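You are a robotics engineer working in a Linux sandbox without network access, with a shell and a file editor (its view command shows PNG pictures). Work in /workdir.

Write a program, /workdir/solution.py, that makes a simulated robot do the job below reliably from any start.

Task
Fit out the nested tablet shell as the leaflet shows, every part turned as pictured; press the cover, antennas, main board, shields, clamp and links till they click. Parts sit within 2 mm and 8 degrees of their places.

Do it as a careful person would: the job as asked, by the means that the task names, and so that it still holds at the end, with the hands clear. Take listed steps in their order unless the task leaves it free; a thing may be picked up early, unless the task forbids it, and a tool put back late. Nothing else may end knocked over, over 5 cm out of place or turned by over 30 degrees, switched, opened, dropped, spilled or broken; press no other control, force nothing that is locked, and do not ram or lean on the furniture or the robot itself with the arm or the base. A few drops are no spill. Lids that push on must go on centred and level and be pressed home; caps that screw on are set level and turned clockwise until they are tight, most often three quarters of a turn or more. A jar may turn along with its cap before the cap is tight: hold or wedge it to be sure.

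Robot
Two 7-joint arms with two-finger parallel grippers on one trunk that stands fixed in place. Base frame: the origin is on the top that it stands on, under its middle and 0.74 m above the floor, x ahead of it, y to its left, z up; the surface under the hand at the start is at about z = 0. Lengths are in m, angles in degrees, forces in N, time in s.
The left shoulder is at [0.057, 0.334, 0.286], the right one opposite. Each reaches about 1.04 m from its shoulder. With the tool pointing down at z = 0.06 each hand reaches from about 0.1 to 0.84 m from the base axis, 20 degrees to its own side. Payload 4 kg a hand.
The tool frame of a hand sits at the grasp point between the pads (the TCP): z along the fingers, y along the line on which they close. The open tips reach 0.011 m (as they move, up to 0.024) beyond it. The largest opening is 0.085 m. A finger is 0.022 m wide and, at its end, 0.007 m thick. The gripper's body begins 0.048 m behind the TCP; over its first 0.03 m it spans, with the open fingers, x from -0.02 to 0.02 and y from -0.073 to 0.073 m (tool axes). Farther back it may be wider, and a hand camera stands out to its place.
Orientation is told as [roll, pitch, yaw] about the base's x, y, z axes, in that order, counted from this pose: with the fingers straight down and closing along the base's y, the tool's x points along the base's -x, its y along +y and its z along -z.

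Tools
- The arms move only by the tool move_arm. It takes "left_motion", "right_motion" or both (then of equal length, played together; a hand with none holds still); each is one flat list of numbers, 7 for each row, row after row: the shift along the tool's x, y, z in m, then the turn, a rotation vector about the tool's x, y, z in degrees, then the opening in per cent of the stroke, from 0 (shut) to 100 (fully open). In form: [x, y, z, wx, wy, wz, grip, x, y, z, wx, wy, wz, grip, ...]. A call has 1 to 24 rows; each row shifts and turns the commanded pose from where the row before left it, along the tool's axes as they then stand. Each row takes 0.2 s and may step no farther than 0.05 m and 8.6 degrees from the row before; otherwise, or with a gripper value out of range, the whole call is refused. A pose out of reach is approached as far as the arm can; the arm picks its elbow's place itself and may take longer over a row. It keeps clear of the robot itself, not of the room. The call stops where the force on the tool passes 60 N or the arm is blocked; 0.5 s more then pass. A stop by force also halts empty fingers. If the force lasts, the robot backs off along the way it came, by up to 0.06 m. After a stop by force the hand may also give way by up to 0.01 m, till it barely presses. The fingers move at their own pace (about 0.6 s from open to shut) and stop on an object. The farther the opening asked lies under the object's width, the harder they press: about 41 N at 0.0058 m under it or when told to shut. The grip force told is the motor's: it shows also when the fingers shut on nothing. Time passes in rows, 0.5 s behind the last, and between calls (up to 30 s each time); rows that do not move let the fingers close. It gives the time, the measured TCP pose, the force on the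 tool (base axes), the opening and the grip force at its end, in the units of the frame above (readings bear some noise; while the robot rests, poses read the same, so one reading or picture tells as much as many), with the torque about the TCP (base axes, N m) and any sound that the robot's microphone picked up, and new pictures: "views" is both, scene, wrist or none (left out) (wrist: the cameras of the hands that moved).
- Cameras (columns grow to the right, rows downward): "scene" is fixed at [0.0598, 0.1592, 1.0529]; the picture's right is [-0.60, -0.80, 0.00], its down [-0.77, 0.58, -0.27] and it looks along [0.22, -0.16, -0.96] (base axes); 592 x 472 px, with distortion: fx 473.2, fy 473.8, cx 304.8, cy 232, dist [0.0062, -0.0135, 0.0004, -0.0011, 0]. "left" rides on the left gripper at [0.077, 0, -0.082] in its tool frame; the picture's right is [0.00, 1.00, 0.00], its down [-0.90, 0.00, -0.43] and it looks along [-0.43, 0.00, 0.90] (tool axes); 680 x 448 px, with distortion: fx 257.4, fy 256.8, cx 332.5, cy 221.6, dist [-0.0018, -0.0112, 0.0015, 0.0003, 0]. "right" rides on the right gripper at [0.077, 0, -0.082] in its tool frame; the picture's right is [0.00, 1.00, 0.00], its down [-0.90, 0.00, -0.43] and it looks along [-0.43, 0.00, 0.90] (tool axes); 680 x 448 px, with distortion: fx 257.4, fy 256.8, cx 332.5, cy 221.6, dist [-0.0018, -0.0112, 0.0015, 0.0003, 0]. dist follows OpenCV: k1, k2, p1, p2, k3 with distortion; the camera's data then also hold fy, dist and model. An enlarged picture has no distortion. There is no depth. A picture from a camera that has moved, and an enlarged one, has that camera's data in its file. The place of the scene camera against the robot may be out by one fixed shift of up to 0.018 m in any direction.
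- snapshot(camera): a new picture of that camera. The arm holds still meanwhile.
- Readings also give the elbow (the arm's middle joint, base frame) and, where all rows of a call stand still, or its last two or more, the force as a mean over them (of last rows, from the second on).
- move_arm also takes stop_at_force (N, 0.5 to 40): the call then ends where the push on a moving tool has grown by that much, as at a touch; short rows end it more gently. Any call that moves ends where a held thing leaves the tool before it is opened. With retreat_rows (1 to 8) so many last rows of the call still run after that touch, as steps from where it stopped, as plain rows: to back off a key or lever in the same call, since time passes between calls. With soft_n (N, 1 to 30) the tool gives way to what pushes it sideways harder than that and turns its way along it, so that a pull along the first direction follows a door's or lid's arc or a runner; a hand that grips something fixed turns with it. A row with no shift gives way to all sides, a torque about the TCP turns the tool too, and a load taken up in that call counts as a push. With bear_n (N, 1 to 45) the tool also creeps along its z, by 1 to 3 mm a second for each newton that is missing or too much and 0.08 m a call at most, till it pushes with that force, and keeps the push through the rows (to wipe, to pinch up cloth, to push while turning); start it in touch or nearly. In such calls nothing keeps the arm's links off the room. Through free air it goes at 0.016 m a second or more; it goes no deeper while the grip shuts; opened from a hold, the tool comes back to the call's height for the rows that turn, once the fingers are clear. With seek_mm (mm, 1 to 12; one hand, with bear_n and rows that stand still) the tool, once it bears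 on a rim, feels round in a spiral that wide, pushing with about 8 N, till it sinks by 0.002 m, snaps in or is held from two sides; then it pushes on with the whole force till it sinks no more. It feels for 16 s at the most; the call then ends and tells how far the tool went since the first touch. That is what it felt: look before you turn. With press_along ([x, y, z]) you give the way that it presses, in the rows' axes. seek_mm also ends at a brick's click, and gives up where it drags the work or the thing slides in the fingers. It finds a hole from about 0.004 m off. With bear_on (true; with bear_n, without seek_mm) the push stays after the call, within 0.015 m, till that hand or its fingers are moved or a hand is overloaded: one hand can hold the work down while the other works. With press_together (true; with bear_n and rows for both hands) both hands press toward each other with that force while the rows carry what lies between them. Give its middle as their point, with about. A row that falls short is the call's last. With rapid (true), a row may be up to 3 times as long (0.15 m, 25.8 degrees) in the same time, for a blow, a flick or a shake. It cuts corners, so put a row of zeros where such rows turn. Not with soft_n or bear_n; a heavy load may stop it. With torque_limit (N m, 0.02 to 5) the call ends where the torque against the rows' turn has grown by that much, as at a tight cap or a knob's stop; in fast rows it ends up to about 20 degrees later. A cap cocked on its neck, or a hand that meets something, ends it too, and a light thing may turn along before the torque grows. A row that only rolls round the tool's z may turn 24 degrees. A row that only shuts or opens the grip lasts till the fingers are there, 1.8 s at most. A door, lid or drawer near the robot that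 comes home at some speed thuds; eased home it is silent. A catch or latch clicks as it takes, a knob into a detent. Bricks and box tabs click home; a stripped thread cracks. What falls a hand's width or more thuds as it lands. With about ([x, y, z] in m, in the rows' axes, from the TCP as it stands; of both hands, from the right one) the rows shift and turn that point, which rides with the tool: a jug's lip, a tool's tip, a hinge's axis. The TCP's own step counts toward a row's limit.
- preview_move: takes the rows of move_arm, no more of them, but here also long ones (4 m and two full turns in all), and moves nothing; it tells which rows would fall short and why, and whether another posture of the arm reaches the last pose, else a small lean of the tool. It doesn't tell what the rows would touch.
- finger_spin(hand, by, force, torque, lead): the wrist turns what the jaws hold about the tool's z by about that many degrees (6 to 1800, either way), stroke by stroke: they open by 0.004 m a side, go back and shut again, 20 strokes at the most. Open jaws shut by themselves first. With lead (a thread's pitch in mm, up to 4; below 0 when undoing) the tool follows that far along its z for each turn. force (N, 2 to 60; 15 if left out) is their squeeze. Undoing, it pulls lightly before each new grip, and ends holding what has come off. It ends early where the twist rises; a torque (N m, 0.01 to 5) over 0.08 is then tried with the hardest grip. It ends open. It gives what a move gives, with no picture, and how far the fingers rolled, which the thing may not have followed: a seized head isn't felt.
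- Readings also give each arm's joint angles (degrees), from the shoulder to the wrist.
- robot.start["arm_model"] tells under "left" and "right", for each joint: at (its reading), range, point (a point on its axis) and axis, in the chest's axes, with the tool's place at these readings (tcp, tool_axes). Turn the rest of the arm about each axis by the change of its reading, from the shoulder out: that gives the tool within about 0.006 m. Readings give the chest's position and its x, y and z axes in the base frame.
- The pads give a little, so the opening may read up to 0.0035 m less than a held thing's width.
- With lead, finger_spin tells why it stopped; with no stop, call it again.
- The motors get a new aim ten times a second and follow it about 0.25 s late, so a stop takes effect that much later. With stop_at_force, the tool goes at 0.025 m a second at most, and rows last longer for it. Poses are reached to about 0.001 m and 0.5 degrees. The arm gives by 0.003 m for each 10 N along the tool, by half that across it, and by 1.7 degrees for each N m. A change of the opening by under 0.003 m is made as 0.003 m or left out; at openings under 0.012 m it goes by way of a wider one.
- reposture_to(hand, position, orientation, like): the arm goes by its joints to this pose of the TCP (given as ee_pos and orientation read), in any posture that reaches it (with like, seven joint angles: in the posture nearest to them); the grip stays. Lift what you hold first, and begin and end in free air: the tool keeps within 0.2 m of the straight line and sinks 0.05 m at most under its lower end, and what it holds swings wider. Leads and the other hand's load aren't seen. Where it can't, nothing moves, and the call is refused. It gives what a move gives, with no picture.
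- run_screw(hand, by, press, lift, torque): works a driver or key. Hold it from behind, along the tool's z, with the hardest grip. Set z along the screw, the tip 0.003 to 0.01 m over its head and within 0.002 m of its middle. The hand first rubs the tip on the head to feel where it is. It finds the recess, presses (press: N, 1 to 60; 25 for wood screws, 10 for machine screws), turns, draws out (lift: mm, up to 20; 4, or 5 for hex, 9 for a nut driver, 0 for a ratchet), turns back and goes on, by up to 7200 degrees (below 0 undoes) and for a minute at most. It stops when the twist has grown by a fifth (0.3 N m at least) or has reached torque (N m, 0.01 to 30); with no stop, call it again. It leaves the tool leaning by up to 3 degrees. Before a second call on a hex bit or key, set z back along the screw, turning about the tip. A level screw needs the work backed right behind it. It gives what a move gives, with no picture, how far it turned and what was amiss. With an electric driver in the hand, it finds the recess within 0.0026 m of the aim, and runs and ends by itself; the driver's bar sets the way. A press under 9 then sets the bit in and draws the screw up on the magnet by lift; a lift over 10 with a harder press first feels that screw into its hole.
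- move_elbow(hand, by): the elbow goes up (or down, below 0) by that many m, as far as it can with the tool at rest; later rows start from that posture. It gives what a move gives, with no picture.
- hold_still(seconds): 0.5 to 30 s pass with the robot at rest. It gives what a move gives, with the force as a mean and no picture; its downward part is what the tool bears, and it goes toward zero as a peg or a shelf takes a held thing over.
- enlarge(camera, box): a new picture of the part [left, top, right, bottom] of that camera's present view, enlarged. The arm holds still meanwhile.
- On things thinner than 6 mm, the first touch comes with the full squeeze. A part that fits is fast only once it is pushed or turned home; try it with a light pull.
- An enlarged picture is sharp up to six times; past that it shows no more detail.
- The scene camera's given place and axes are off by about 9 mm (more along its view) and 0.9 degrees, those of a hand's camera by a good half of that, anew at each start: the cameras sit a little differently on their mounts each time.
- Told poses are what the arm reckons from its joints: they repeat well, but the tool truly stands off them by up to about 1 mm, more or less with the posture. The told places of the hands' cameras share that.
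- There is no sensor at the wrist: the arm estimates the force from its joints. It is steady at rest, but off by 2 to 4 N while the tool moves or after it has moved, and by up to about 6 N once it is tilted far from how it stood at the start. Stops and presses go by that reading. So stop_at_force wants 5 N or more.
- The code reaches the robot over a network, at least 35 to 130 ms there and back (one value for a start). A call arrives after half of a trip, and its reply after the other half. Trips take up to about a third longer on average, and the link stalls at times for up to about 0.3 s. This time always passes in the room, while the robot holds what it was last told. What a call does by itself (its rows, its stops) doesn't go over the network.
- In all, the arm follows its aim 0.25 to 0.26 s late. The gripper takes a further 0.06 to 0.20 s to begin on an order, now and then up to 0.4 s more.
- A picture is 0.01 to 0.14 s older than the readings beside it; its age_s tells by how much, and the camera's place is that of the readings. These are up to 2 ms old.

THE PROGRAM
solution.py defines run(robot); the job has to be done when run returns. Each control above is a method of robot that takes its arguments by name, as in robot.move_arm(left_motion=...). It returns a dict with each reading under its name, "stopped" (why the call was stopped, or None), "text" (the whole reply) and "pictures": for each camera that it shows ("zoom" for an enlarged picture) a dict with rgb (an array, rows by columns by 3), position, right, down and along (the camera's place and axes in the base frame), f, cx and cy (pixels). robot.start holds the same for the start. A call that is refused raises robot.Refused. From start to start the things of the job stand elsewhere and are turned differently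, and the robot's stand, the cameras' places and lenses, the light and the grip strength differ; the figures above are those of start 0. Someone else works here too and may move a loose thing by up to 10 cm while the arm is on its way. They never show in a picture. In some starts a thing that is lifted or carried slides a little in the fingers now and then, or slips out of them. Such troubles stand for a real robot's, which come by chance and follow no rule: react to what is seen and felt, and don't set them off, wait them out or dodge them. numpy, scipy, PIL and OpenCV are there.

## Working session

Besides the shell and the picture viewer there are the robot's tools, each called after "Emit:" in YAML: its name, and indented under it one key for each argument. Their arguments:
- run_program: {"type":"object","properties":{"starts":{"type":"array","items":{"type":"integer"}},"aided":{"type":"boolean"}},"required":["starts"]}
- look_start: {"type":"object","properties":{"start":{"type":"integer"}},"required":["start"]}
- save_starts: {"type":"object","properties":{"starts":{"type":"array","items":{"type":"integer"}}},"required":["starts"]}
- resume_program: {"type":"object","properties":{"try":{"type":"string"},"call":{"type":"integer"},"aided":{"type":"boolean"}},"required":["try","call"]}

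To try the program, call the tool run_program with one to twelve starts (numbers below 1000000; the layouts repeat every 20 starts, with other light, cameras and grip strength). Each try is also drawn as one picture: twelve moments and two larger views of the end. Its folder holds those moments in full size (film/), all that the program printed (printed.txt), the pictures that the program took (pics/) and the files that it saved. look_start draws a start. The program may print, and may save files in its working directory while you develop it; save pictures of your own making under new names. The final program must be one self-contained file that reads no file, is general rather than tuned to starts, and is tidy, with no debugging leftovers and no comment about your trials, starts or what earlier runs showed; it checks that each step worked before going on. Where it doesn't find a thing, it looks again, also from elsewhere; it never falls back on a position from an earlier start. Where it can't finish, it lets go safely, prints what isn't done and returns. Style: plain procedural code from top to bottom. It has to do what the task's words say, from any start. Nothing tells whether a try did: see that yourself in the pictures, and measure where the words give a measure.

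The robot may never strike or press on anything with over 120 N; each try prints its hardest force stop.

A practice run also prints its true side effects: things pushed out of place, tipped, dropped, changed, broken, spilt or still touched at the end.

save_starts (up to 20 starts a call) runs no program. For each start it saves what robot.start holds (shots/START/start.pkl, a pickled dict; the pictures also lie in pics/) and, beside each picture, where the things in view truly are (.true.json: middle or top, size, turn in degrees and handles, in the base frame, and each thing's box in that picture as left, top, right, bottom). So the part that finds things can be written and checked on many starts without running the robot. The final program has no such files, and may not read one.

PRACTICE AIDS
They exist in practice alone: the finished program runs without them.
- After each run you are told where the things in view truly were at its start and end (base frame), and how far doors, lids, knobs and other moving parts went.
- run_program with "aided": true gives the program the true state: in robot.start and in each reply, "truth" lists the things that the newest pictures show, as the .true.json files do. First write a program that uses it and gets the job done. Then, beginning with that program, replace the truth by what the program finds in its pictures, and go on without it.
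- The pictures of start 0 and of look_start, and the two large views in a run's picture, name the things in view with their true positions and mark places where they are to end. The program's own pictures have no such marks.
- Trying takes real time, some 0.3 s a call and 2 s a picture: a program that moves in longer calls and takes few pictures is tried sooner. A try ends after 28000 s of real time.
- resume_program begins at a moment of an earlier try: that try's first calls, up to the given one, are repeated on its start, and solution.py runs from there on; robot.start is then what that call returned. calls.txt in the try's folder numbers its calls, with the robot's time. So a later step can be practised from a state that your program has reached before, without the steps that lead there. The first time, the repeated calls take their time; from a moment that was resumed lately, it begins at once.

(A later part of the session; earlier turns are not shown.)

```bash
cd /workdir && cat src/e_look.py src/f_handle.py src/g_run.py
```

```text
# ---------------------------------------------------------------- looking for a part

LEAFLET_FOOT = 190.0
# The levels at which a loose part may lie, and the colour round it there.
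GROUNDS = ((STAND_LEVEL, MAT), (MAT_LEVEL, MAT), (TABLE_LEVEL, TABLE), (3.0, SHELL_GREY))


def nearest_first(hands, place):
    """The hands in the order of how well they get over a place in the shell's frame."""
    return sorted(hands, key=lambda hand: abs(np.hypot(*(outward(hand.shell, place) - hand.shoulder)[:2]) - 400)
                  + 100 * hand.parked)


def overlook(hands, x, y, half, yaw):
    """Sharp pictures of the quarters of a square of the bench; x, y and yaw are the shell's."""
    for hand in nearest_first(hands, [x, y, 0]):
        middle = outward(hand.shell, [x, y, 0])
        options = viewpoints(hand, middle, yaw_of(hand.shell) + yaw, 1.5 * half)
        try:
            if options:
                take_turn(hand, hands)
                go_to_look(hand, options)
                return [(hand, close_view(hand, quarter + corners(half / 2 + 35, half / 2 + 35)), quarter, half / 2)
                        for quarter in middle + corners(half / 2, half / 2)]
        except OutOfSight:
            continue
    return []


def survey(hands, along, y, yaw):
    return [picture for x in along for picture in overlook(hands, x, y, 200, yaw)]


def candidates(job, kind, pictures, grounds):
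    """The likeliest frames of a part in these pictures, in the shell's frame, leaving out its fitted twin."""
    spots = [(score, frame, hand, view) for hand, view, middle, half in pictures for level, colour in grounds
             for score, frame in spot_parts(view, kind, middle + UP * (level - kind.skirt), half, colour, 2)
             if score > 0.2 and inward(hand.shell, frame.origin)[1] < LEAFLET_FOOT]
    found = []
    for score, frame, hand, view in sorted(spots, key=lambda spot: -spot[0])[:8 * len(grounds)]:
        for guess in either_way(kind, frame):
            frame, support = fit_part(view, kind, guess, 2.0, 7.0)
            found.append((score + support - 2 * colour_miss(view, kind, frame), relative(hand.shell, frame)))
    done = [frame_of(seat).origin for seat in job.fitted if seat.kind is kind]
    for score, frame in sorted(found, key=lambda candidate: -candidate[0]):
        if score > 0 and all(np.linalg.norm((frame.origin - place)[:2]) > max(kind.size) * 0.6 for place in done):
            done.append(frame.origin)
            yield frame


def find_stands(job):
    """Looks over both mats and notes where the part for each seat lies."""
    pictures = survey(job.hands, (-310, 310), 0, 90)
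    for kind in {seat.kind.name: seat.kind for seat in SEATS}.values():
        seats = [seat for seat in SEATS if seat.kind is kind]
        job.stands.update(zip(seats, candidates(job, kind, pictures, GROUNDS[:1])))


def search(job, kind, near):
    """Where a part may be: round where it was last, and then anywhere on the bench."""
    if near is not None:
        yield from islice(candidates(job, kind, overlook(job.hands, *near[:2], 110 + max(kind.size) / 2, 90), GROUNDS), 3)
    for y, yaw in ((0, 270), (-100, 0), (100, 180)):
        yield from islice(candidates(job, kind, survey(job.hands, (-310, 0, 310), y, yaw), GROUNDS), 4)


# ---------------------------------------------------------------- measuring a part

def view_of(hand, kind, frame, margin):
    outline = corners(kind.size[0] / 2 + margin, kind.size[1] / 2 + margin, kind.size[2])
    return close_view(hand, outward(frame, outline))


def triangulate(views, kind, frames):
    """Slides a part's frame in each of two pictures along its line of sight, to where the two come nearest."""
    tops = np.array([outward(frame, UP * kind.size[2]) for frame in frames])
    sights = tops - [view.camera.origin for view in views]
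    shares = np.linalg.lstsq(sights.T * [1, -1], tops[1] - tops[0], rcond=None)[0]
    return [frame._replace(origin=frame.origin + share * sight) for frame, share, sight in zip(frames, shares, sights)]


def fit_in_both(views, kind, guesses, shift, angle):
    """The part's frame in space from two pictures, and how well they bear it out."""
    frames = triangulate(views, kind, [fit_part(view, kind, guess, shift, angle)[0] for view, guess in zip(views, guesses)])
    frame = frames[0]._replace(origin=(frames[0].origin + frames[1].origin) / 2)
    offsets = [np.clip(frame.origin - seen.origin, -0.8, 0.8) for seen in frames]
    views = [SimpleNamespace(**{**vars(view), "camera": view.camera._replace(origin=view.camera.origin + offset)})
             for view, offset in zip(views, offsets)]
    for _ in range(2):
        frame, support = settle_on_edges(views, kind, frame, (2, 2, 2, 4, 4, 3))
    return support - 2 * max(min(colour_miss(view, kind, frame) for view in views) - 0.25, 0), frame


def fit_afresh(views, kind, place):
    """Fits of a part that lies near this place at any height, turn and tilt."""
    spots = [max((spot_parts(view, kind, place, 16, colour, 1)[0] for colour in (MAT, TABLE, SHELL_GREY)),
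                 key=lambda spot: spot[0])[1] for view in views]
    top = np.mean([outward(frame, UP * kind.size[2]) for frame in triangulate(views, kind, spots)], axis=0)
    for tilt, count in ((0, 1), (12, 6), (26, 10), (40, 12)):
        for flat in either_way(kind, spots[0]):
            for direction in np.arange(count) * 360 / count:
                axes = small_turn(turn("z", direction) @ [tilt, 0, 0]) @ flat.axes
                yield fit_in_both(views, kind, [Frame(top - axes @ UP * kind.size[2], axes)] * 2, 2.0, 6.0 + tilt / 5)


def come_to_rest(kind, frame):
    """The frame without the little tilt and height that are only the pictures' error."""
    if np.sin(np.radians(tilt_of(frame))) * min(kind.size[:2]) > 1.4 or tilt_of(frame) > 2.5 + 50 / max(kind.size):
        return frame
    levels = FLOOR + np.array([STAND_LEVEL - kind.skirt, MAT_LEVEL, TABLE_LEVEL])
    level = levels[np.abs(levels - frame.origin[2]).argmin()]
    return at_level(levelled(frame), level if abs(level - frame.origin[2]) < 1.8 else frame.origin[2])


def examine(hand, kind, guess, yaw):
    """Looks at a part closely from two sides; gives its frame in the base."""
    options = viewpoints(hand, guess.origin, yaw, CLEAR_HEIGHT + max(kind.size) / 2)
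    go_to_look(hand, options)
    views = [view_of(hand, kind, guess, 16)]

    def parallax(pose):
        sights = guess.origin - [views[0].camera.origin, outward(tool_frame(pose), hand.mount.origin)]
        return np.linalg.norm(np.subtract(*(sights / sights[:, 2:])))

    go_to_look(hand, [(cost + abs(unwound(hand, pose).yaw - hand.pose.yaw) / 30, pose)
                      for cost, pose in options if parallax(pose) > 0.38])
    views.append(view_of(hand, kind, guess, 16))
    best = fit_in_both(views, kind, [guess, guess], 5.0, 9.0)
    for fit in fit_afresh(views, kind, guess.origin) if best[0] < 0.7 else ():
        best = max(best, fit, key=lambda fit: fit[0])
        if best[0] > 0.8:
            break
    if best[0] < 0.5:
        raise Missing(f"the {kind.name} is not there")
    return come_to_rest(kind, best[1])


def confirm(hand, kind, frame):
    """Looks at the part once more from between the open fingers."""
    seen, support = fit_part(view_of(hand, kind, frame, 8), kind, frame, 2.5, 2.0)
    if support < 0.4:
        raise Missing(f"the {kind.name} is no longer there")
    return seen._replace(origin=(seen.origin + frame.origin) / 2)


def sight_shell(hand):
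    """The shell's frame as the camera finds it from here, which takes out the arm's error in this posture."""
    view = close_view(hand, outward(hand.shell, corners(125, 78)))
    numbers, rays = find_bosses(view, hand.shell, 3.0)

    def misses(change):
        found = boss_misses(view.camera, nudged(hand.shell, change), numbers, rays).ravel() / 0.06
        return np.concatenate([found, change / [1, 1, 0.4, 0.08, 0.08, 0.2]])

    if len(numbers) < 2:
        return hand.shell
    return nudged(hand.shell, least_squares(misses, np.zeros(6), loss="soft_l1", f_scale=2.0).x)

# ---------------------------------------------------------------- taking, setting down and pressing

CARRY_LEVEL, RIBBON_CARRY_LEVEL = 34.0, 95.0


def holds(hand, grip):
    return hand.squeeze > 5 and grip.width - 3.6 < hand.gap < grip.width + 1.5


def carrying(hand, kind, frame, grip):
    """The pose that holds a part over this frame, just high enough to clear everything on the bench."""
    level = RIBBON_CARRY_LEVEL if kind is CHARGING_BOARD else CARRY_LEVEL
    dip = frame.origin[2] - outward(frame, corners(kind.size[0] / 2, kind.size[1] / 2))[:, 2].min()
    return gripping(hand, at_level(frame, level + dip), grip)


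def poised(hand, frame, grip, distance):
    return gripping(hand, nudged(frame, [0, 0, distance, 0, 0, 0]), grip)


def held_frame(hand, grip):
    return compose(hand.tool, relative(tool_frame(gripping(hand, ORIGIN, grip)), ORIGIN))


def take(hand, kind, frame, grip):
    """Grips a part and lifts it; gives the grip as it came out."""
    hand.opening = grip.width + PLAY
    travel(hand, poised(hand, frame, grip, 12), CLEAR_HEIGHT)
    frame = confirm(hand, kind, frame)
    go(hand, poised(hand, frame, grip, 7), step=4, across=0.6, upward=0.8)
    move(hand, poised(hand, frame, grip, -0.2), step=2)
    miss = (hand.tool.origin - gripping(hand, frame, grip).position) @ frame.axes @ turn("z", grip.yaw)
    if miss[2] > 2.2:
        raise Trouble(f"the fingers do not get down beside the {kind.name}")
    grip = grip._replace(tips=grip.tips + turn("z", grip.yaw) @ (miss * [1, 0, 1]))
    set_opening(hand, grip.width - 5)
    if not holds(hand, grip):
        raise Trouble(f"the fingers did not close on the {kind.name}")
    go(hand, carrying(hand, kind, frame, grip), step=6)
    if tilt_of(frame) > 1:
        go(hand, carrying(hand, kind, levelled(frame), grip), step=6)
    return grip


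def check_hold(hand, kind, grip):
    """The grip as the camera sees it; the fingers keep a part centred and square, but it may slide along them."""
    view = view_of(hand, kind, held_frame(hand, grip), 6)
    along = turn("z", grip.yaw)[:, 0]
    shifts = np.arange(-5, 5.1, 0.25)
    supports = [edge_support(view, kind, held_frame(hand, grip._replace(tips=grip.tips + along * shift))) for shift in shifts]
    best = np.argmax(supports - 0.1 * (np.abs(shifts) > 0.8))
    if not holds(hand, grip) or supports[best] < 0.25:
        raise Trouble(f"the {kind.name} has slipped in the fingers")
    return grip._replace(tips=grip.tips + along * shifts[best] * (0.5 if abs(shifts[best]) < 0.8 else 1.0))


def set_down(hand, kind, goal, grip):
    """Carries the held part to a frame of the shell, lowers it till it or the fingers touch, and lets go."""
    frame = compose(hand.shell, goal)
    go(hand, carrying(hand, kind, frame, grip), step=18)
    go(hand, gripping(hand, at_level(frame, FLOOR + 12), grip), step=6)
    grip = check_hold(hand, kind, grip)
    frame = at_level(levelled(compose(sight_shell(hand), goal)), frame.origin[2] + grip.drop)
    pose = gripping(hand, frame, grip)
    for _ in range(3):
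        go(hand, raised(pose, 3.5), step=3, across=0.3, upward=0.8)
        move(hand, raised(pose, -1.5), step=1.2)
        miss = hand.tool.origin - pose.position
        if miss[2] < 0.7 or np.abs(miss[:2]).max() < 0.55:
            break
    move(hand, at_height(pose, hand.tool.origin[2]))
    set_opening(hand, grip.width + PLAY)
    go(hand, raised(pose, 22), step=6)


def let_go(hand):
    """Lowers whatever the fingers still hold onto what lies below, opens them and rises."""
    if hand.squeeze > 5 and hand.gap > 2:
        move(hand, at_height(hand.pose, tip_reach(hand, hand.gap)), step=3, stop_at_force=6)
        set_opening(hand, min(hand.gap + PLAY, STROKE))
    move(hand, at_height(hand.pose, max(hand.pose.position[2], CLEAR_HEIGHT)), step=8)


def press(hands, seat):
    """Presses on a part with shut fingers, till it clicks if it is to; tells whether it went home."""
    kind = seat.kind
    lengthwise = 0 if kind.size[0] >= kind.size[1] else 90
    spot = [seat.x + (seat.press or 0), np.clip(seat.y, -61, 61), seat.level + kind.size[2]]
    options = [(hand, Pose(outward(hand.shell, spot) + UP * tip_reach(hand, 0), yaw_of(hand.shell) + lengthwise + flip))
               for hand in hands for flip in (0, 180)]
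    options.sort(key=lambda option: (option[0].parked, abs(unwound(*option).yaw - option[0].pose.yaw)))
    for hand, touch in options:
        if not within_reach(hand, touch):
            continue
        take_turn(hand, hands)
        if not can_follow(hand, [raised(touch, 20), touch]):
            continue
        hand.opening = 0.0
        travel(hand, raised(touch, 12), CLEAR_HEIGHT)
        go(hand, raised(touch, 4), step=4, across=0.7, upward=0.5)
        for depth in (2.5,) if seat.press is None else (6, 10, 13, 16, 18, 20, 22, 24, 27, 30):
            reply = move(hand, raised(touch, -depth), step=1.5)
            if hand.clicked or reply["stopped"] or np.linalg.norm(hand.force) > 51:
                break
        proud = hand.tool.origin[2] - touch.position[2]
        move(hand, raised(touch, 22), step=5)
        return proud < 1.0 if seat.press is None else any(each.clicked for each in hands)
    raise Trouble(f"no hand gets over the {kind.name}")

# ---------------------------------------------------------------- the job

TRIES = 20


def misplacement(kind, frame, goal):
    """How far the worst corner of a part lies from where it belongs, seen from above."""
    error = relative(goal, frame)
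    angle = wrap(yaw_of(error), kind.period) if kind.period else 0.0
    outline = corners(kind.size[0] / 2, kind.size[1] / 2)
    return np.abs(outward(level_frame(*error.origin[:2], 0, angle), outline) - outline).max()


def choose_carry(job, seat, place):
    """The cheapest carry that an arm can follow, if any; its hand has the bench to itself afterwards."""
    for carry in plan(job, seat, place)[:12]:
        hand = carry.hand
        take_turn(hand, job.hands)
        start, goal = (gripping(hand, compose(hand.shell, end), carry.grip) for end in (carry.start, carry.goal))
        if can_follow(hand, [raised(start, 30), start, raised(start, 20), raised(goal, 20), goal]):
            return carry
    return None


def look_at(job, seat, place):
    """Examines a part, if it can with the hand that will take it; gives that hand and the part's frame in the base."""
    lookers = [(hand, hand.pose.yaw) for hand in sorted(job.hands, key=lambda hand: hand.parked)]
    carry = misplacement(seat.kind, place, frame_of(seat)) > 4 and choose_carry(job, seat, place)
    if carry:
        lookers.insert(0, (carry.hand, yaw_of(compose(carry.hand.shell, carry.start)) + carry.grip.yaw))
    for hand, yaw in lookers:
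        try:
            take_turn(hand, job.hands)
            return hand, examine(hand, seat.kind, compose(hand.shell, place), yaw)
        except OutOfSight:
            continue
    raise Missing(f"no camera gets over the {seat.kind.name}")


def carry_on(job, seat, looker, place):
    """Carries a part that has just been examined toward its seat; gives the frame at which it was let go."""
    carry = choose_carry(job, seat, place)
    if carry is None:
        raise Missing(f"no hand can take the {seat.kind.name} from there")
    hand, start = carry.hand, compose(carry.hand.shell, carry.start)
    job.failed.append(carry)
    if hand is not looker:
        start = examine(hand, seat.kind, start, yaw_of(start) + carry.grip.yaw)
    grip = take(hand, seat.kind, start, carry.grip)
    job.failed.clear()
    set_down(hand, seat.kind, carry.goal, grip)
    return carry.goal


def is_on_stand(kind, place):
    return (abs(place.origin[2] - STAND_LEVEL + kind.skirt) < 0.01 and tilt_of(place) < 0.1
            and np.any(np.abs(place.origin[:2]) > NEST_HALF))


def in_seat(hand, seat, frame):
    """Whether a part that the hand looks at lies in its seat."""
    if misplacement(seat.kind, relative(hand.shell, frame), frame_of(seat)) > 4:
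        return False
    return misplacement(seat.kind, relative(sight_shell(hand), frame), frame_of(seat)) < 1.6


def fit_one(job, seat):
    """Finds a part, carries it into its seat and presses it home, trying anew after each mishap."""
    kind, place, pressed = seat.kind, job.stands.get(seat), False
    places = search(job, kind, place and place.origin)
    job.failed.clear()
    for hand in job.hands:
        hand.clicked = False
    for _ in range(TRIES):
        try:
            place = place or next(places, None)
            if place is None:
                break
            hand, frame = look_at(job, seat, place)
            place = relative(hand.shell, frame)
            places = search(job, kind, place.origin)
            if is_on_stand(kind, place):
                job.stands[seat] = place
            if not pressed and in_seat(hand, seat, frame):
                if press(job.hands, seat):
                    return
                pressed = True
            else:
                place, pressed = carry_on(job, seat, hand, place), False
                places = search(job, kind, place.origin)
        except Missing as trouble:
            print(f"{trouble}; looking elsewhere")
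            place = None
        except Trouble as trouble:
            print(f"{trouble}; trying again")
            hand = min(job.hands, key=lambda each: each.parked)
            place, places = None, search(job, kind, inward(hand.shell, hand.tool.origin))
            let_go(hand)
    raise Trouble(f"the {kind.name} could not be fitted")


def run(robot):
    hands = [make_hand(robot, name) for name in ("left", "right")]
    job = SimpleNamespace(hands=hands, stands={}, fitted=[], failed=[])
    try:
        find_shell(hands)
        find_stands(job)
        for seat in SEATS:
            fit_one(job, seat)
            job.fitted.append(seat)
        print("All parts are fitted.")
    except (Trouble, robot.Refused) as trouble:
        print(f"Stopped: {trouble}. Not done:", ", ".join(seat.kind.name for seat in SEATS if seat not in job.fitted))
    for hand in sorted(hands, key=lambda each: each.parked):
        try:
            let_go(hand)
            park(hand)
        except (Trouble, robot.Refused) as trouble:
            print(f"The {hand.name} hand stays where it is: {trouble}")
```

```bash
cd /workdir && cat devlib.py; tail -3 solution.py
```

```text
import pickle,time,os,traceback,builtins
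cv2.setNumThreads(1)
LOG=open('log.txt','w',buffering=1); JL=open('joints.txt','w',buffering=1)
def print(*a): builtins.print(*a,file=LOG)
np.set_printoptions(precision=2,suppress=True,linewidth=200)
KN={'kitted charging board':CHARGING_BOARD,'vibration motor':MOTOR,'headphone jack':JACK,'volume key block':KEYS,'rear camera':REAR_CAMERA,'front camera':FRONT_CAMERA,'battery cell':CELL,'speaker box':SPEAKER,'port cover':COVER,'ribbon clamp':CLAMP,'main board':MAIN_BOARD,'large shield':LARGE_SHIELD,'small shield':SMALL_SHIELD,'antenna':ANTENNA,'battery link':LINK}
def plain(o):
    if isinstance(o,Frame): return ('#F',tuple(o))
    if isinstance(o,Pose): return ('#P',tuple(o))
    if isinstance(o,SimpleNamespace): return ('#N',{k:plain(v) for k,v in vars(o).items() if k!='robot'})
    return o
def unplain(o):
    if isinstance(o,tuple) and len(o)==2 and isinstance(o[0],str) and o[0][0]=='#':
        return Frame(*o[1]) if o[0]=='#F' else Pose(*o[1]) if o[0]=='#P' else SimpleNamespace(**{k:unplain(v) for k,v in o[1].items()})
    return o
CALLS=[0]; ROBOT=[None]; T0=time.time()
def save_job(job,name):
    pickle.dump(dict(calls=CALLS[0],hands=[plain(h) for h in job.hands],fitted=[SEATS.index(s) for s in job.fitted],
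        stands={SEATS.index(s):tuple(f) for s,f in job.stands.items()}),open(name,'wb')); print('STATE',name,'after call',CALLS[0],'real %.0fs cpu %.0fs'%(time.time()-T0,time.process_time()))
def load_job(robot,name):
    d=pickle.load(open(name,'rb')); hands=[unplain(h) for h in d['hands']]; CALLS[0]=d['calls']
    for h in hands: h.robot=robot
    return SimpleNamespace(hands=hands,fitted=[SEATS[n] for n in d['fitted']],failed=[],stands={SEATS[n]:Frame(*f) for n,f in d.get('stands',{}).items()})
class Spy:
    def __init__(s,robot): s.r=robot; s.start=robot.start; s.Refused=robot.Refused; s.last=None; s.truth=None; ROBOT[0]=s; s.joints={}
    def __getattr__(s,n):
        f=getattr(s.r,n)
        def g(**k):
            CALLS[0]+=1
            try: r=f(**k)
            except s.Refused as e: print('   ## REFUSED',CALLS[0],n,e); raise
            s.last=r
            s.joints.update({h:r[h+'_joint angles'] for h in ('left','right') if h+'_joint angles' in r})
            for h in ('left','right'):
                if n=='move_arm' and h+'_motion' in k: builtins.print(CALLS[0],h,*r[h+'_ee_pos'],*r[h+'_orientation'],*r[h+'_joint angles'],*r[h+'_elbow'],file=JL)
            if r.get('truth'): s.truth=r['truth']
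            extra=[l for l in r['text'].split('\n') if not l.startswith(('left','right','time','chest')) and l.strip()] if n in('move_arm','hold_still') else []
            if n=='preview_move' and 'fall short' in r['text']: extra=[r['text'][r['text'].find('(row'):][:70]]
            if extra or r.get('stopped'): print('   ##',CALLS[0],n,'t=%.0f'%r.get('time',0),extra)
            return r
        return g
def overlay(v,kind,F,col=(255,0,255)):
    im=v.image.copy()
    p,n,d=edges_of(kind); eye=inward(F,v.camera.origin)
    p=p-np.outer(d*(np.sum((eye-p)*n,-1)>0),UP)
    for q in project(v,outward(F,p)): cv2.circle(im,(int(round(q[0]*8)),int(round(q[1]*8))),8,col,-1,cv2.LINE_AA,3)
    return im
NF=[0]; KEEP=[]
def record(tag,kind,views,F,**more):
    n=NF[0]; NF[0]+=1
    truth=[t for t in ROBOT[0].truth or [] if KN.get(t['name']) is kind]
    pickle.dump(dict(tag=tag,kind=kind.name,views=[plain(v) for v in views],F=tuple(F),truth=truth,**more),open('rec%03d.pkl'%n,'wb'))
    ims=[overlay(v,kind,F) for v in views]; ims=[cv2.resize(i,(i.shape[1]*400//i.shape[0],400)) for i in ims]
    cv2.imwrite('rec%03d.jpg'%n,np.hstack(ims)[...,::-1])
    return n,truth
_cv=close_view
def close_view(hand,points):
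    KEEP.append(_cv(hand,points)); del KEEP[:-2]; return KEEP[-1]
_fib=fit_in_both; TRIED=[]
def fit_in_both(*a):
    r=_fib(*a); TRIED.append(r); return r
_ex=examine
def examine(hand,kind,guess,yaw):
    del TRIED[:]
    try: r=_ex(hand,kind,guess,yaw); return r
    finally:
        if TRIED:
            s,F=max(TRIED,key=lambda t:t[0]); n,truth=record('exam',kind,KEEP,F,guess=tuple(guess),shell=tuple(hand.shell)); P=relative(hand.shell,F)
            mid=outward(F,UP*kind.size[2]/2); t=min(truth,key=lambda t:np.linalg.norm(np.array(t['centre'])*1000-mid),default=None)
            print('   exam#%d %s sup %.2f/%d'%(n,hand.name[0],s,len(TRIED)),P.origin[:2].round(1),'z %.1f yaw %.0f tilt %.1f'%(F.origin[2],yaw_of(P),tilt_of(F)),'moved %.1f'%np.linalg.norm((F.origin-guess.origin)[:2]),
                  *(['| true',(np.array(t['centre'])*1000-mid).round(1),'tilt',t['tilt']] if t else []))
_co=confirm
def confirm(hand,kind,frame):
    try: r=_co(hand,kind,frame); return r
    finally:
        F,s=fit_part(KEEP[-1],kind,frame,2.5,2.0); n,_=record('conf',kind,KEEP[-1:],F); print('   conf#%d sup %.2f'%(n,s),relative(frame,F).origin[:2])
_go=go
def go(hand,goal,step=35.0,**k):
    c=CALLS[0]; _go(hand,goal,step,**k)
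    if k: print('   nudged %d'%(CALLS[0]-c),hand.tool.origin-goal.position,'F',hand.force)
_mv=move
def move(hand,goal,step=35.0,**o):
    r=_mv(hand,goal,step,**o)
    if step<=2: print('   push',hand.tool.origin-goal.position,'F',hand.force)
    return r
_so=set_opening
def set_opening(hand,o):
    r=_so(hand,o); print('   open %.1f gap %.1f sq %.1f'%(o,hand.gap,hand.squeeze),'F',hand.force,'t=%.1f'%r['time']); return r
_fb=find_bosses
def find_bosses(view,shell,search):
    r=_fb(view,shell,search)
    if search<10: BOS[:]=list(r[0])
    return r
BOS=[]
_ss=sight_shell
def sight_shell(hand):
    S=_ss(hand); here=inward(hand.shell,hand.tool.origin)*[1,1,0]
    print('   shell',len(BOS),inward(hand.shell,outward(S,here))-here,'%.2f'%yaw_of(relative(hand.shell,S))); LASTSHELL[:]=[S]; return S
LASTSHELL=[]
_take=take
def take(hand,kind,frame,g):
    print('  carry',hand.name,'grip',g.yaw,g.lean,g.tips,'drop %.1f'%g.drop,'d %.0f'%np.linalg.norm(wrist_from_shoulder(hand,gripping(hand,frame,g))))
    return _take(hand,kind,frame,g)
DROPS={}; STEP=[0]
_sd=set_down
def set_down(hand,kind,goal,grip):
    if not any(np.allclose(goal.origin,frame_of(s).origin) and s.kind is kind for s in SEATS): print('  REST',goal.origin,'%.0f'%yaw_of(goal))
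    if DROPS.get(STEP[0]):
        share=DROPS[STEP[0]].pop(0); end=unwound(hand,carrying(hand,kind,compose(hand.shell,goal),grip))
        frames=path(hand,hand.pose,end,18,7.5); k=int(share*len(frames)); tail=frames[max(k-8,0):k+3]
        if k>8: send(hand,frames[:k-8])
        rows=rows_along(hand.aim,tail,hand.opening); hand.opening=grip.width+3
        for n in range(min(k,8),len(tail)): rows[7*n+6]=100*hand.opening/STROKE
        take_reading(hand,hand.robot.move_arm(**{hand.name+'_motion':rows},views='none'))
        hand.aim,hand.pose=hand.tool,unwound(hand,pose_of(hand.tool)); hand.squeeze=0
        raise Trouble('DEV DROP at %.2f'%share)
    return _sd(hand,kind,goal,grip)
_ch=check_hold
def check_hold(hand,kind,grip):
    F=held_frame(hand,grip)
    try: r=_ch(hand,kind,grip)
    finally: n,_=record('hold',kind,KEEP[-1:],held_frame(hand,grip),grip=tuple(grip))
    v=KEEP[-1]; d=r.tips-grip.tips; s=edge_support(v,kind,held_frame(hand,r))
    print('  SLID' if np.abs(d).max()>0.8 or s<0.45 else '   hold',n,d[:2],'sup0 %.2f sup %.2f'%(edge_support(v,kind,held_frame(hand,grip)),s),'gap %.1f'%hand.gap); return r
_is=in_seat
def in_seat(hand,seat,frame):
    del LASTSHELL[:]; r=_is(hand,seat,frame)
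    if LASTSHELL: e=relative(frame_of(seat),relative(LASTSHELL[0],frame)); print('  INSEAT' if r else '  OFFSEAT',e.origin,'%.1f'%yaw_of(e),'tilt %.1f'%tilt_of(e))
    return r
_pr=press
def press(hands,seat):
    r=_pr(hands,seat); print('  HOME' if r else '  NOT HOME'); return r
def show_truth(robot,kind,shell):
    for t in robot.truth or []:
        if KN.get(t['name']) is kind: print('   TRUTH',t['name'],inward(shell,np.array(t['centre'])*1000)[:2],t['yaw'],'tilt',t['tilt'],t['foot_top_z'])
_fo=fit_one; UPTO=[19]
def fit_one(job,seat):
    n=SEATS.index(seat); save_job(job,'j%02d.pkl'%n); JOB[:]=[job]; STEP[0]=n
    if n>=UPTO[0]: raise Trouble('dev stop')
    print('=====',n,seat.kind.name)
    try: _fo(job,seat)
    except Trouble as e:
        if not GO_ON: raise
        print('  GAVE UP',e)
    finally: show_truth(ROBOT[0],seat.kind,job.hands[0].shell)
JOB=[]; GO_ON=False
_run=run
def dev_run(robot,state=None,upto=19,drop=0.0,tries=8,go_on=False,skip=()):
    global TRIES,GO_ON
    robot=Spy(robot); UPTO[0]=upto; TRIES=tries; GO_ON=go_on
    rng=np.random.default_rng(int(abs(sum(robot.start['left_ee_pos']))*1e4)+upto)
    for n in range(19):
        if rng.random()<drop and n not in skip: DROPS[n]=[rng.uniform(0.05,0.98)]
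    try:
        if state:
            job=load_job(robot,'/workdir/runs/'+state)
            if not job.stands: find_stands(job)
            for seat in SEATS[len(job.fitted):]:
                try: fit_one(job,seat)
                except Trouble as e: print('Stopped',e); break
                job.fitted.append(seat)
        else: _run(robot)
        if JOB and len(JOB[0].fitted)==19:
            for h,v,_,_ in overlook(JOB[0].hands,0,0,125,0)[:1]: cv2.imwrite('end.jpg',close_view(h,outward(h.shell,corners(125,80))).image[...,::-1])
        print('END real %.0fs'%(time.time()-T0))
    except Exception: print('CRASH',traceback.format_exc())
_ov=overlook; NO=[0]
def overlook(hands,x,y,half,yaw):
    r=_ov(hands,x,y,half,yaw)
    if r:
        pickle.dump(dict(pics=[(plain(h),plain(v),m,hf) for h,v,m,hf in r],truth=ROBOT[0].truth,step=STEP[0]),open('over%02d.pkl'%NO[0],'wb'))
        print('   over#%d'%NO[0],r[0][0].name,'at %.0f %.0f'%(x,y),'z %.0f'%r[0][0].pose.position[2]); NO[0]+=1
    return r
_ac=adjust_camera
def adjust_camera(hand,sightings):
    m=_ac(hand,sightings); print('   calib',hand.name,len(sightings),len(sightings[-1][1]),'yaw %.0f z %.0f miss %.3f'%(hand.pose.yaw,hand.pose.position[2],m),hand.shell.origin[:2],'%.2f'%yaw_of(hand.shell)); return m
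_re=raise_elbow
def raise_elbow(hand):
    j=list(hand.joints); t=hand.tool.origin; _re(hand)
    if abs(j[2])>40: print('   elbow',hand.name,j[:3],'->',hand.joints[:3],hand.tool.origin-t)
_cf=can_follow
def can_follow(hand,poses):
    r=_cf(hand,poses)
    if not r and all(within_reach(hand,p) for p in poses):
        f=lambda p:'(%s yaw %.0f lean %.0f d %.0f az %.0f)'%(p.position.round(),unwound(hand,p).yaw,p.lean,np.linalg.norm(wrist_from_shoulder(hand,p)),bearing(hand,p))
        print('   CANNOT',hand.name,'J',ROBOT[0].joints.get(hand.name),'->',f(poses[0]),'..',f(poses[-1]))
    return r

def run(robot):
    dev_run(robot,None,0)
```

Emit:
run_program:
  starts: [21,23,24,28,30,37]
  aided: true

```text
start 21: the program ran to its end; ended at 160 s after 126 calls; force stops 0; side effects: none; picture: runs/030_start21/film.png
truly, at the start (base frame, m): kitted charging board middle [0.366, -0.322, 0.015], turned 72.0 degrees; vibration motor middle [0.226, -0.143, 0.016], turned -108.0 degrees; headphone jack middle [0.206, -0.203, 0.016], turned 164.0 degrees; volume key block middle [0.227, -0.292, 0.016], turned -22.0 degrees; rear camera middle [0.193, 0.344, 0.016], turned -77.0 degrees; front camera middle [0.182, 0.427, 0.016], turned -91.0 degrees; battery cell middle [0.336, -0.174, 0.015], turned -106.0 degrees; speaker box middle [0.279, -0.128, 0.016], turned -105.0 degrees; battery cell middle [0.296, -0.291, 0.015], turned -110.0 degrees; speaker box middle [0.263, -0.186, 0.016], turned -16.0 degrees; port cover middle [0.241, -0.24, 0.015], turned -111.0 degrees; ribbon clamp middle [0.225, 0.471, 0.016], turned -87.0 degrees; main board middle [0.33, 0.351, 0.015], turned -81.0 degrees; large shield middle [0.35, 0.43, 0.012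], turned 7.0 degrees; small shield middle [0.342, 0.497, 0.012], turned -86.0 degrees; antenna middle [0.244, 0.336, 0.016], turned -80.0 degrees
truly, at the end (base frame, m): kitted charging board middle [0.366, -0.322, 0.015], turned 72.0 degrees; vibration motor middle [0.226, -0.143, 0.016], turned -108.0 degrees; headphone jack middle [0.206, -0.203, 0.016], turned 164.0 degrees; volume key block middle [0.227, -0.292, 0.016], turned -22.0 degrees; rear camera middle [0.193, 0.344, 0.016], turned -77.0 degrees; front camera middle [0.182, 0.427, 0.016], turned -91.0 degrees; battery cell middle [0.336, -0.174, 0.015], turned -106.0 degrees; speaker box middle [0.279, -0.128, 0.016], turned -105.0 degrees; battery cell middle [0.296, -0.291, 0.015], turned -110.0 degrees; speaker box middle [0.263, -0.186, 0.016], turned -16.0 degrees; port cover middle [0.241, -0.24, 0.015], turned -111.0 degrees; ribbon clamp middle [0.225, 0.471, 0.016], turned -87.0 degrees; main board middle [0.33, 0.351, 0.015], turned -81.0 degrees; large shield middle [0.35, 0.43, 0.012], turned 7.0 degrees; small shield middle [0.342, 0.497, 0.012], turned -86.0 degrees; antenna middle [0.244, 0.336, 0.016], turned -80.0 degrees

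start 23: the program ran to its end; ended at 140 s after 85 calls; force stops 0; side effects: none; picture: runs/030_start23/film.png
truly, at the start (base frame, m): kitted charging board middle [0.343, -0.611, 0.015], turned 84.0 degrees; vibration motor middle [0.169, -0.465, 0.016], turned -96.0 degrees; headphone jack middle [0.162, -0.529, 0.016], turned 176.0 degrees; volume key block middle [0.201, -0.611, 0.016], turned -10.0 degrees; rear camera middle [0.103, 0.074, 0.016], turned -102.0 degrees; front camera middle [0.129, 0.154, 0.016], turned -116.0 degrees; battery cell middle [0.283, -0.472, 0.015], turned -94.0 degrees; speaker box middle [0.217, -0.44, 0.016], turned -93.0 degrees; battery cell middle [0.268, -0.595, 0.015], turned -98.0 degrees; speaker box middle [0.214, -0.5, 0.016], turned -4.0 degrees; port cover middle [0.204, -0.557, 0.015], turned -99.0 degrees; ribbon clamp middle [0.186, 0.175, 0.016], turned -112.0 degrees; main board middle [0.23, 0.022, 0.015], turned -106.0 degrees; large shield middle [0.282, 0.085, 0.012], turned -18.0 degrees; small shield middle [0.303, 0.15, 0.012], turned -111.0 degrees; antenna middle [0.146, 0.046, 0.016], turned -105.0 degrees
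truly, at the end (base frame, m): kitted charging board middle [0.343, -0.611, 0.015], turned 84.0 degrees; vibration motor middle [0.169, -0.465, 0.016], turned -96.0 degrees; headphone jack middle [0.162, -0.529, 0.016], turned 176.0 degrees; volume key block middle [0.201, -0.611, 0.016], turned -10.0 degrees; rear camera middle [0.103, 0.074, 0.016], turned -102.0 degrees; front camera middle [0.129, 0.154, 0.016], turned -116.0 degrees; battery cell middle [0.283, -0.472, 0.015], turned -94.0 degrees; speaker box middle [0.217, -0.44, 0.016], turned -93.0 degrees; battery cell middle [0.268, -0.595, 0.015], turned -98.0 degrees; speaker box middle [0.214, -0.5, 0.016], turned -4.0 degrees; port cover middle [0.204, -0.557, 0.015], turned -99.0 degrees; ribbon clamp middle [0.186, 0.175, 0.016], turned -112.0 degrees; main board middle [0.23, 0.022, 0.015], turned -106.0 degrees; large shield middle [0.282, 0.085, 0.012], turned -18.0 degrees; small shield middle [0.303, 0.15, 0.012], turned -111.0 degrees; antenna middle [0.146, 0.046, 0.016], turned -105.0 degrees

start 24: the program ran to its end; ended at 142 s after 86 calls; force stops 0; side effects: none; picture: runs/030_start24/film.png
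truly, at the start (base frame, m): kitted charging board middle [0.421, -0.283, 0.015], turned 89.0 degrees; vibration motor middle [0.235, -0.152, 0.016], turned -91.0 degrees; headphone jack middle [0.233, -0.216, 0.016], turned -179.0 degrees; volume key block middle [0.279, -0.295, 0.016], turned -5.0 degrees; rear camera middle [0.188, 0.399, 0.016], turned -98.0 degrees; front camera middle [0.208, 0.481, 0.016], turned -112.0 degrees; battery cell middle [0.349, -0.15, 0.015], turned -89.0 degrees; speaker box middle [0.281, -0.123, 0.016], turned -88.0 degrees; battery cell middle [0.345, -0.274, 0.015], turned -93.0 degrees; speaker box middle [0.282, -0.183, 0.016], turned 1.0 degrees; port cover middle [0.277, -0.241, 0.015], turned -94.0 degrees; ribbon clamp middle [0.264, 0.506, 0.016], turned -108.0 degrees; main board middle [0.318, 0.356, 0.015], turned -102.0 degrees; large shield middle [0.366, 0.423, 0.012], turned -14.0 degrees; small shield middle [0.382, 0.489, 0.012], turned -107.0 degrees; antenna middle [0.233, 0.373, 0.016], turned -101.0 degrees
truly, at the end (base frame, m): kitted charging board middle [0.421, -0.283, 0.015], turned 89.0 degrees; vibration motor middle [0.235, -0.152, 0.016], turned -91.0 degrees; headphone jack middle [0.233, -0.216, 0.016], turned -179.0 degrees; volume key block middle [0.279, -0.295, 0.016], turned -5.0 degrees; rear camera middle [0.188, 0.399, 0.016], turned -98.0 degrees; front camera middle [0.208, 0.481, 0.016], turned -112.0 degrees; battery cell middle [0.349, -0.15, 0.015], turned -89.0 degrees; speaker box middle [0.281, -0.123, 0.016], turned -88.0 degrees; battery cell middle [0.345, -0.274, 0.015], turned -93.0 degrees; speaker box middle [0.282, -0.183, 0.016], turned 1.0 degrees; port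 cover middle [0.277, -0.241, 0.015], turned -94.0 degrees; ribbon clamp middle [0.264, 0.506, 0.016], turned -108.0 degrees; main board middle [0.318, 0.356, 0.015], turned -102.0 degrees; large shield middle [0.366, 0.423, 0.012], turned -14.0 degrees; small shield middle [0.382, 0.489, 0.012], turned -107.0 degrees; antenna middle [0.233, 0.373, 0.016], turned -101.0 degrees

start 28: the program ran to its end; ended at 141 s after 88 calls; force stops 0; side effects: none; picture: runs/030_start28/film.png
truly, at the start (base frame, m): kitted charging board middle [0.307, -0.58, 0.015], turned 121.0 degrees; vibration motor middle [0.08, -0.568, 0.016], turned -59.0 degrees; headphone jack middle [0.113, -0.623, 0.016], turned -147.0 degrees; volume key block middle [0.193, -0.665, 0.016], turned 27.0 degrees; rear camera middle [0.176, -0.015, 0.016], turned -69.0 degrees; front camera middle [0.155, 0.066, 0.016], turned -83.0 degrees; battery cell middle [0.175, -0.505, 0.015], turned -57.0 degrees; speaker box middle [0.104, -0.518, 0.016], turned -56.0 degrees; battery cell middle [0.238, -0.612, 0.015], turned -61.0 degrees; speaker box middle [0.137, -0.569, 0.016], turned 33.0 degrees; port cover middle [0.163, -0.62, 0.015], turned -62.0 degrees; ribbon clamp middle [0.192, 0.115, 0.016], turned -79.0 degrees; main board middle [0.311, 0.01, 0.015], turned -73.0 degrees; large shield middle [0.321, 0.091, 0.012], turned 15.0 degrees; small shield middle [0.304, 0.157, 0.012], turned -78.0 degrees; antenna middle [0.228, -0.016, 0.016], turned -72.0 degrees
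truly, at the end (base frame, m): kitted charging board middle [0.307, -0.58, 0.015], turned 121.0 degrees; vibration motor middle [0.08, -0.568, 0.016], turned -59.0 degrees; headphone jack middle [0.113, -0.623, 0.016], turned -147.0 degrees; volume key block middle [0.193, -0.665, 0.016], turned 27.0 degrees; rear camera middle [0.176, -0.015, 0.016], turned -69.0 degrees; front camera middle [0.155, 0.066, 0.016], turned -83.0 degrees; battery cell middle [0.175, -0.505, 0.015], turned -57.0 degrees; speaker box middle [0.104, -0.518, 0.016], turned -56.0 degrees; battery cell middle [0.238, -0.612, 0.015], turned -61.0 degrees; speaker box middle [0.137, -0.569, 0.016], turned 33.0 degrees; port cover middle [0.163, -0.62, 0.015], turned -62.0 degrees; ribbon clamp middle [0.192, 0.115, 0.016], turned -79.0 degrees; main board middle [0.311, 0.01, 0.015], turned -73.0 degrees; large shield middle [0.321, 0.091, 0.012], turned 15.0 degrees; small shield middle [0.304, 0.157, 0.012], turned -78.0 degrees; antenna middle [0.228, -0.016, 0.016], turned -72.0 degrees

start 30: the program ran to its end; ended at 145 s after 90 calls; force stops 0; side effects: none; picture: runs/030_start30/film.png
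truly, at the start (base frame, m): kitted charging board middle [0.364, -0.115, 0.015], turned 116.0 degrees; vibration motor middle [0.139, -0.083, 0.016], turned -64.0 degrees; headphone jack middle [0.166, -0.141, 0.016], turned -152.0 degrees; volume key block middle [0.243, -0.19, 0.016], turned 22.0 degrees; rear camera middle [0.227, 0.442, 0.016], turned -74.0 degrees; front camera middle [0.212, 0.524, 0.016], turned -88.0 degrees; battery cell middle [0.239, -0.029, 0.015], turned -62.0 degrees; speaker box middle [0.167, -0.036, 0.016], turned -61.0 degrees; battery cell middle [0.292, -0.141, 0.015], turned -66.0 degrees; speaker box middle [0.195, -0.088, 0.016], turned 28.0 degrees; port cover middle [0.217, -0.142, 0.015], turned -67.0 degrees; ribbon clamp middle [0.252, 0.57, 0.016], turned -84.0 degrees; main board middle [0.363, 0.457, 0.015], turned -78.0 degrees; large shield middle [0.379, 0.537, 0.012], turned 10.0 degrees; small shield middle [0.367, 0.604, 0.012], turned -83.0 degrees; antenna middle [0.279, 0.437, 0.016], turned -77.0 degrees
truly, at the end (base frame, m): kitted charging board middle [0.364, -0.115, 0.015], turned 116.0 degrees; vibration motor middle [0.139, -0.083, 0.016], turned -64.0 degrees; headphone jack middle [0.166, -0.141, 0.016], turned -152.0 degrees; volume key block middle [0.243, -0.19, 0.016], turned 22.0 degrees; rear camera middle [0.227, 0.442, 0.016], turned -74.0 degrees; front camera middle [0.212, 0.524, 0.016], turned -88.0 degrees; battery cell middle [0.239, -0.029, 0.015], turned -62.0 degrees; speaker box middle [0.167, -0.036, 0.016], turned -61.0 degrees; battery cell middle [0.292, -0.141, 0.015], turned -66.0 degrees; speaker box middle [0.195, -0.088, 0.016], turned 28.0 degrees; port cover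 middle [0.217, -0.142, 0.015], turned -67.0 degrees; ribbon clamp middle [0.252, 0.57, 0.016], turned -84.0 degrees; main board middle [0.363, 0.457, 0.015], turned -78.0 degrees; large shield middle [0.379, 0.537, 0.012], turned 10.0 degrees; small shield middle [0.367, 0.604, 0.012], turned -83.0 degrees; antenna middle [0.279, 0.437, 0.016], turned -77.0 degrees

start 37: the program ran to its end; ended at 152 s after 91 calls; force stops 0; side effects: none; picture: runs/030_start37/film.png
truly, at the start (base frame, m): kitted charging board middle [0.367, -0.315, 0.015], turned 68.0 degrees; vibration motor middle [0.242, -0.125, 0.016], turned -112.0 degrees; headphone jack middle [0.216, -0.183, 0.016], turned 160.0 degrees; volume key block middle [0.23, -0.273, 0.016], turned -26.0 degrees; rear camera middle [0.257, 0.374, 0.016], turned -85.0 degrees; front camera middle [0.259, 0.458, 0.016], turned -99.0 degrees; battery cell middle [0.349, -0.164, 0.015], turned -110.0 degrees; speaker box middle [0.296, -0.114, 0.016], turned -109.0 degrees; battery cell middle [0.3, -0.278, 0.015], turned -114.0 degrees; speaker box middle [0.275, -0.171, 0.016], turned -20.0 degrees; port cover middle [0.249, -0.223, 0.015], turned -115.0 degrees; ribbon clamp middle [0.308, 0.495, 0.016], turned -95.0 degrees; main board middle [0.394, 0.362, 0.015], turned -89.0 degrees; large shield middle [0.426, 0.437, 0.012], turned -1.0 degrees; small shield middle [0.427, 0.505, 0.012], turned -94.0 degrees; antenna middle [0.307, 0.359, 0.016], turned -88.0 degrees
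truly, at the end (base frame, m): kitted charging board middle [0.367, -0.315, 0.015], turned 68.0 degrees; vibration motor middle [0.242, -0.125, 0.016], turned -112.0 degrees; headphone jack middle [0.216, -0.183, 0.016], turned 160.0 degrees; volume key block middle [0.23, -0.273, 0.016], turned -26.0 degrees; rear camera middle [0.257, 0.374, 0.016], turned -85.0 degrees; front camera middle [0.259, 0.458, 0.016], turned -99.0 degrees; battery cell middle [0.349, -0.164, 0.015], turned -110.0 degrees; speaker box middle [0.296, -0.114, 0.016], turned -109.0 degrees; battery cell middle [0.3, -0.278, 0.015], turned -114.0 degrees; speaker box middle [0.275, -0.171, 0.016], turned -20.0 degrees; port cover middle [0.249, -0.223, 0.015], turned -115.0 degrees; ribbon clamp middle [0.308, 0.495, 0.016], turned -95.0 degrees; main board middle [0.394, 0.362, 0.015], turned -89.0 degrees; large shield middle [0.426, 0.437, 0.012], turned -1.0 degrees; small shield middle [0.427, 0.505, 0.012], turned -94.0 degrees; antenna middle [0.307, 0.359, 0.016], turned -88.0 degrees
```

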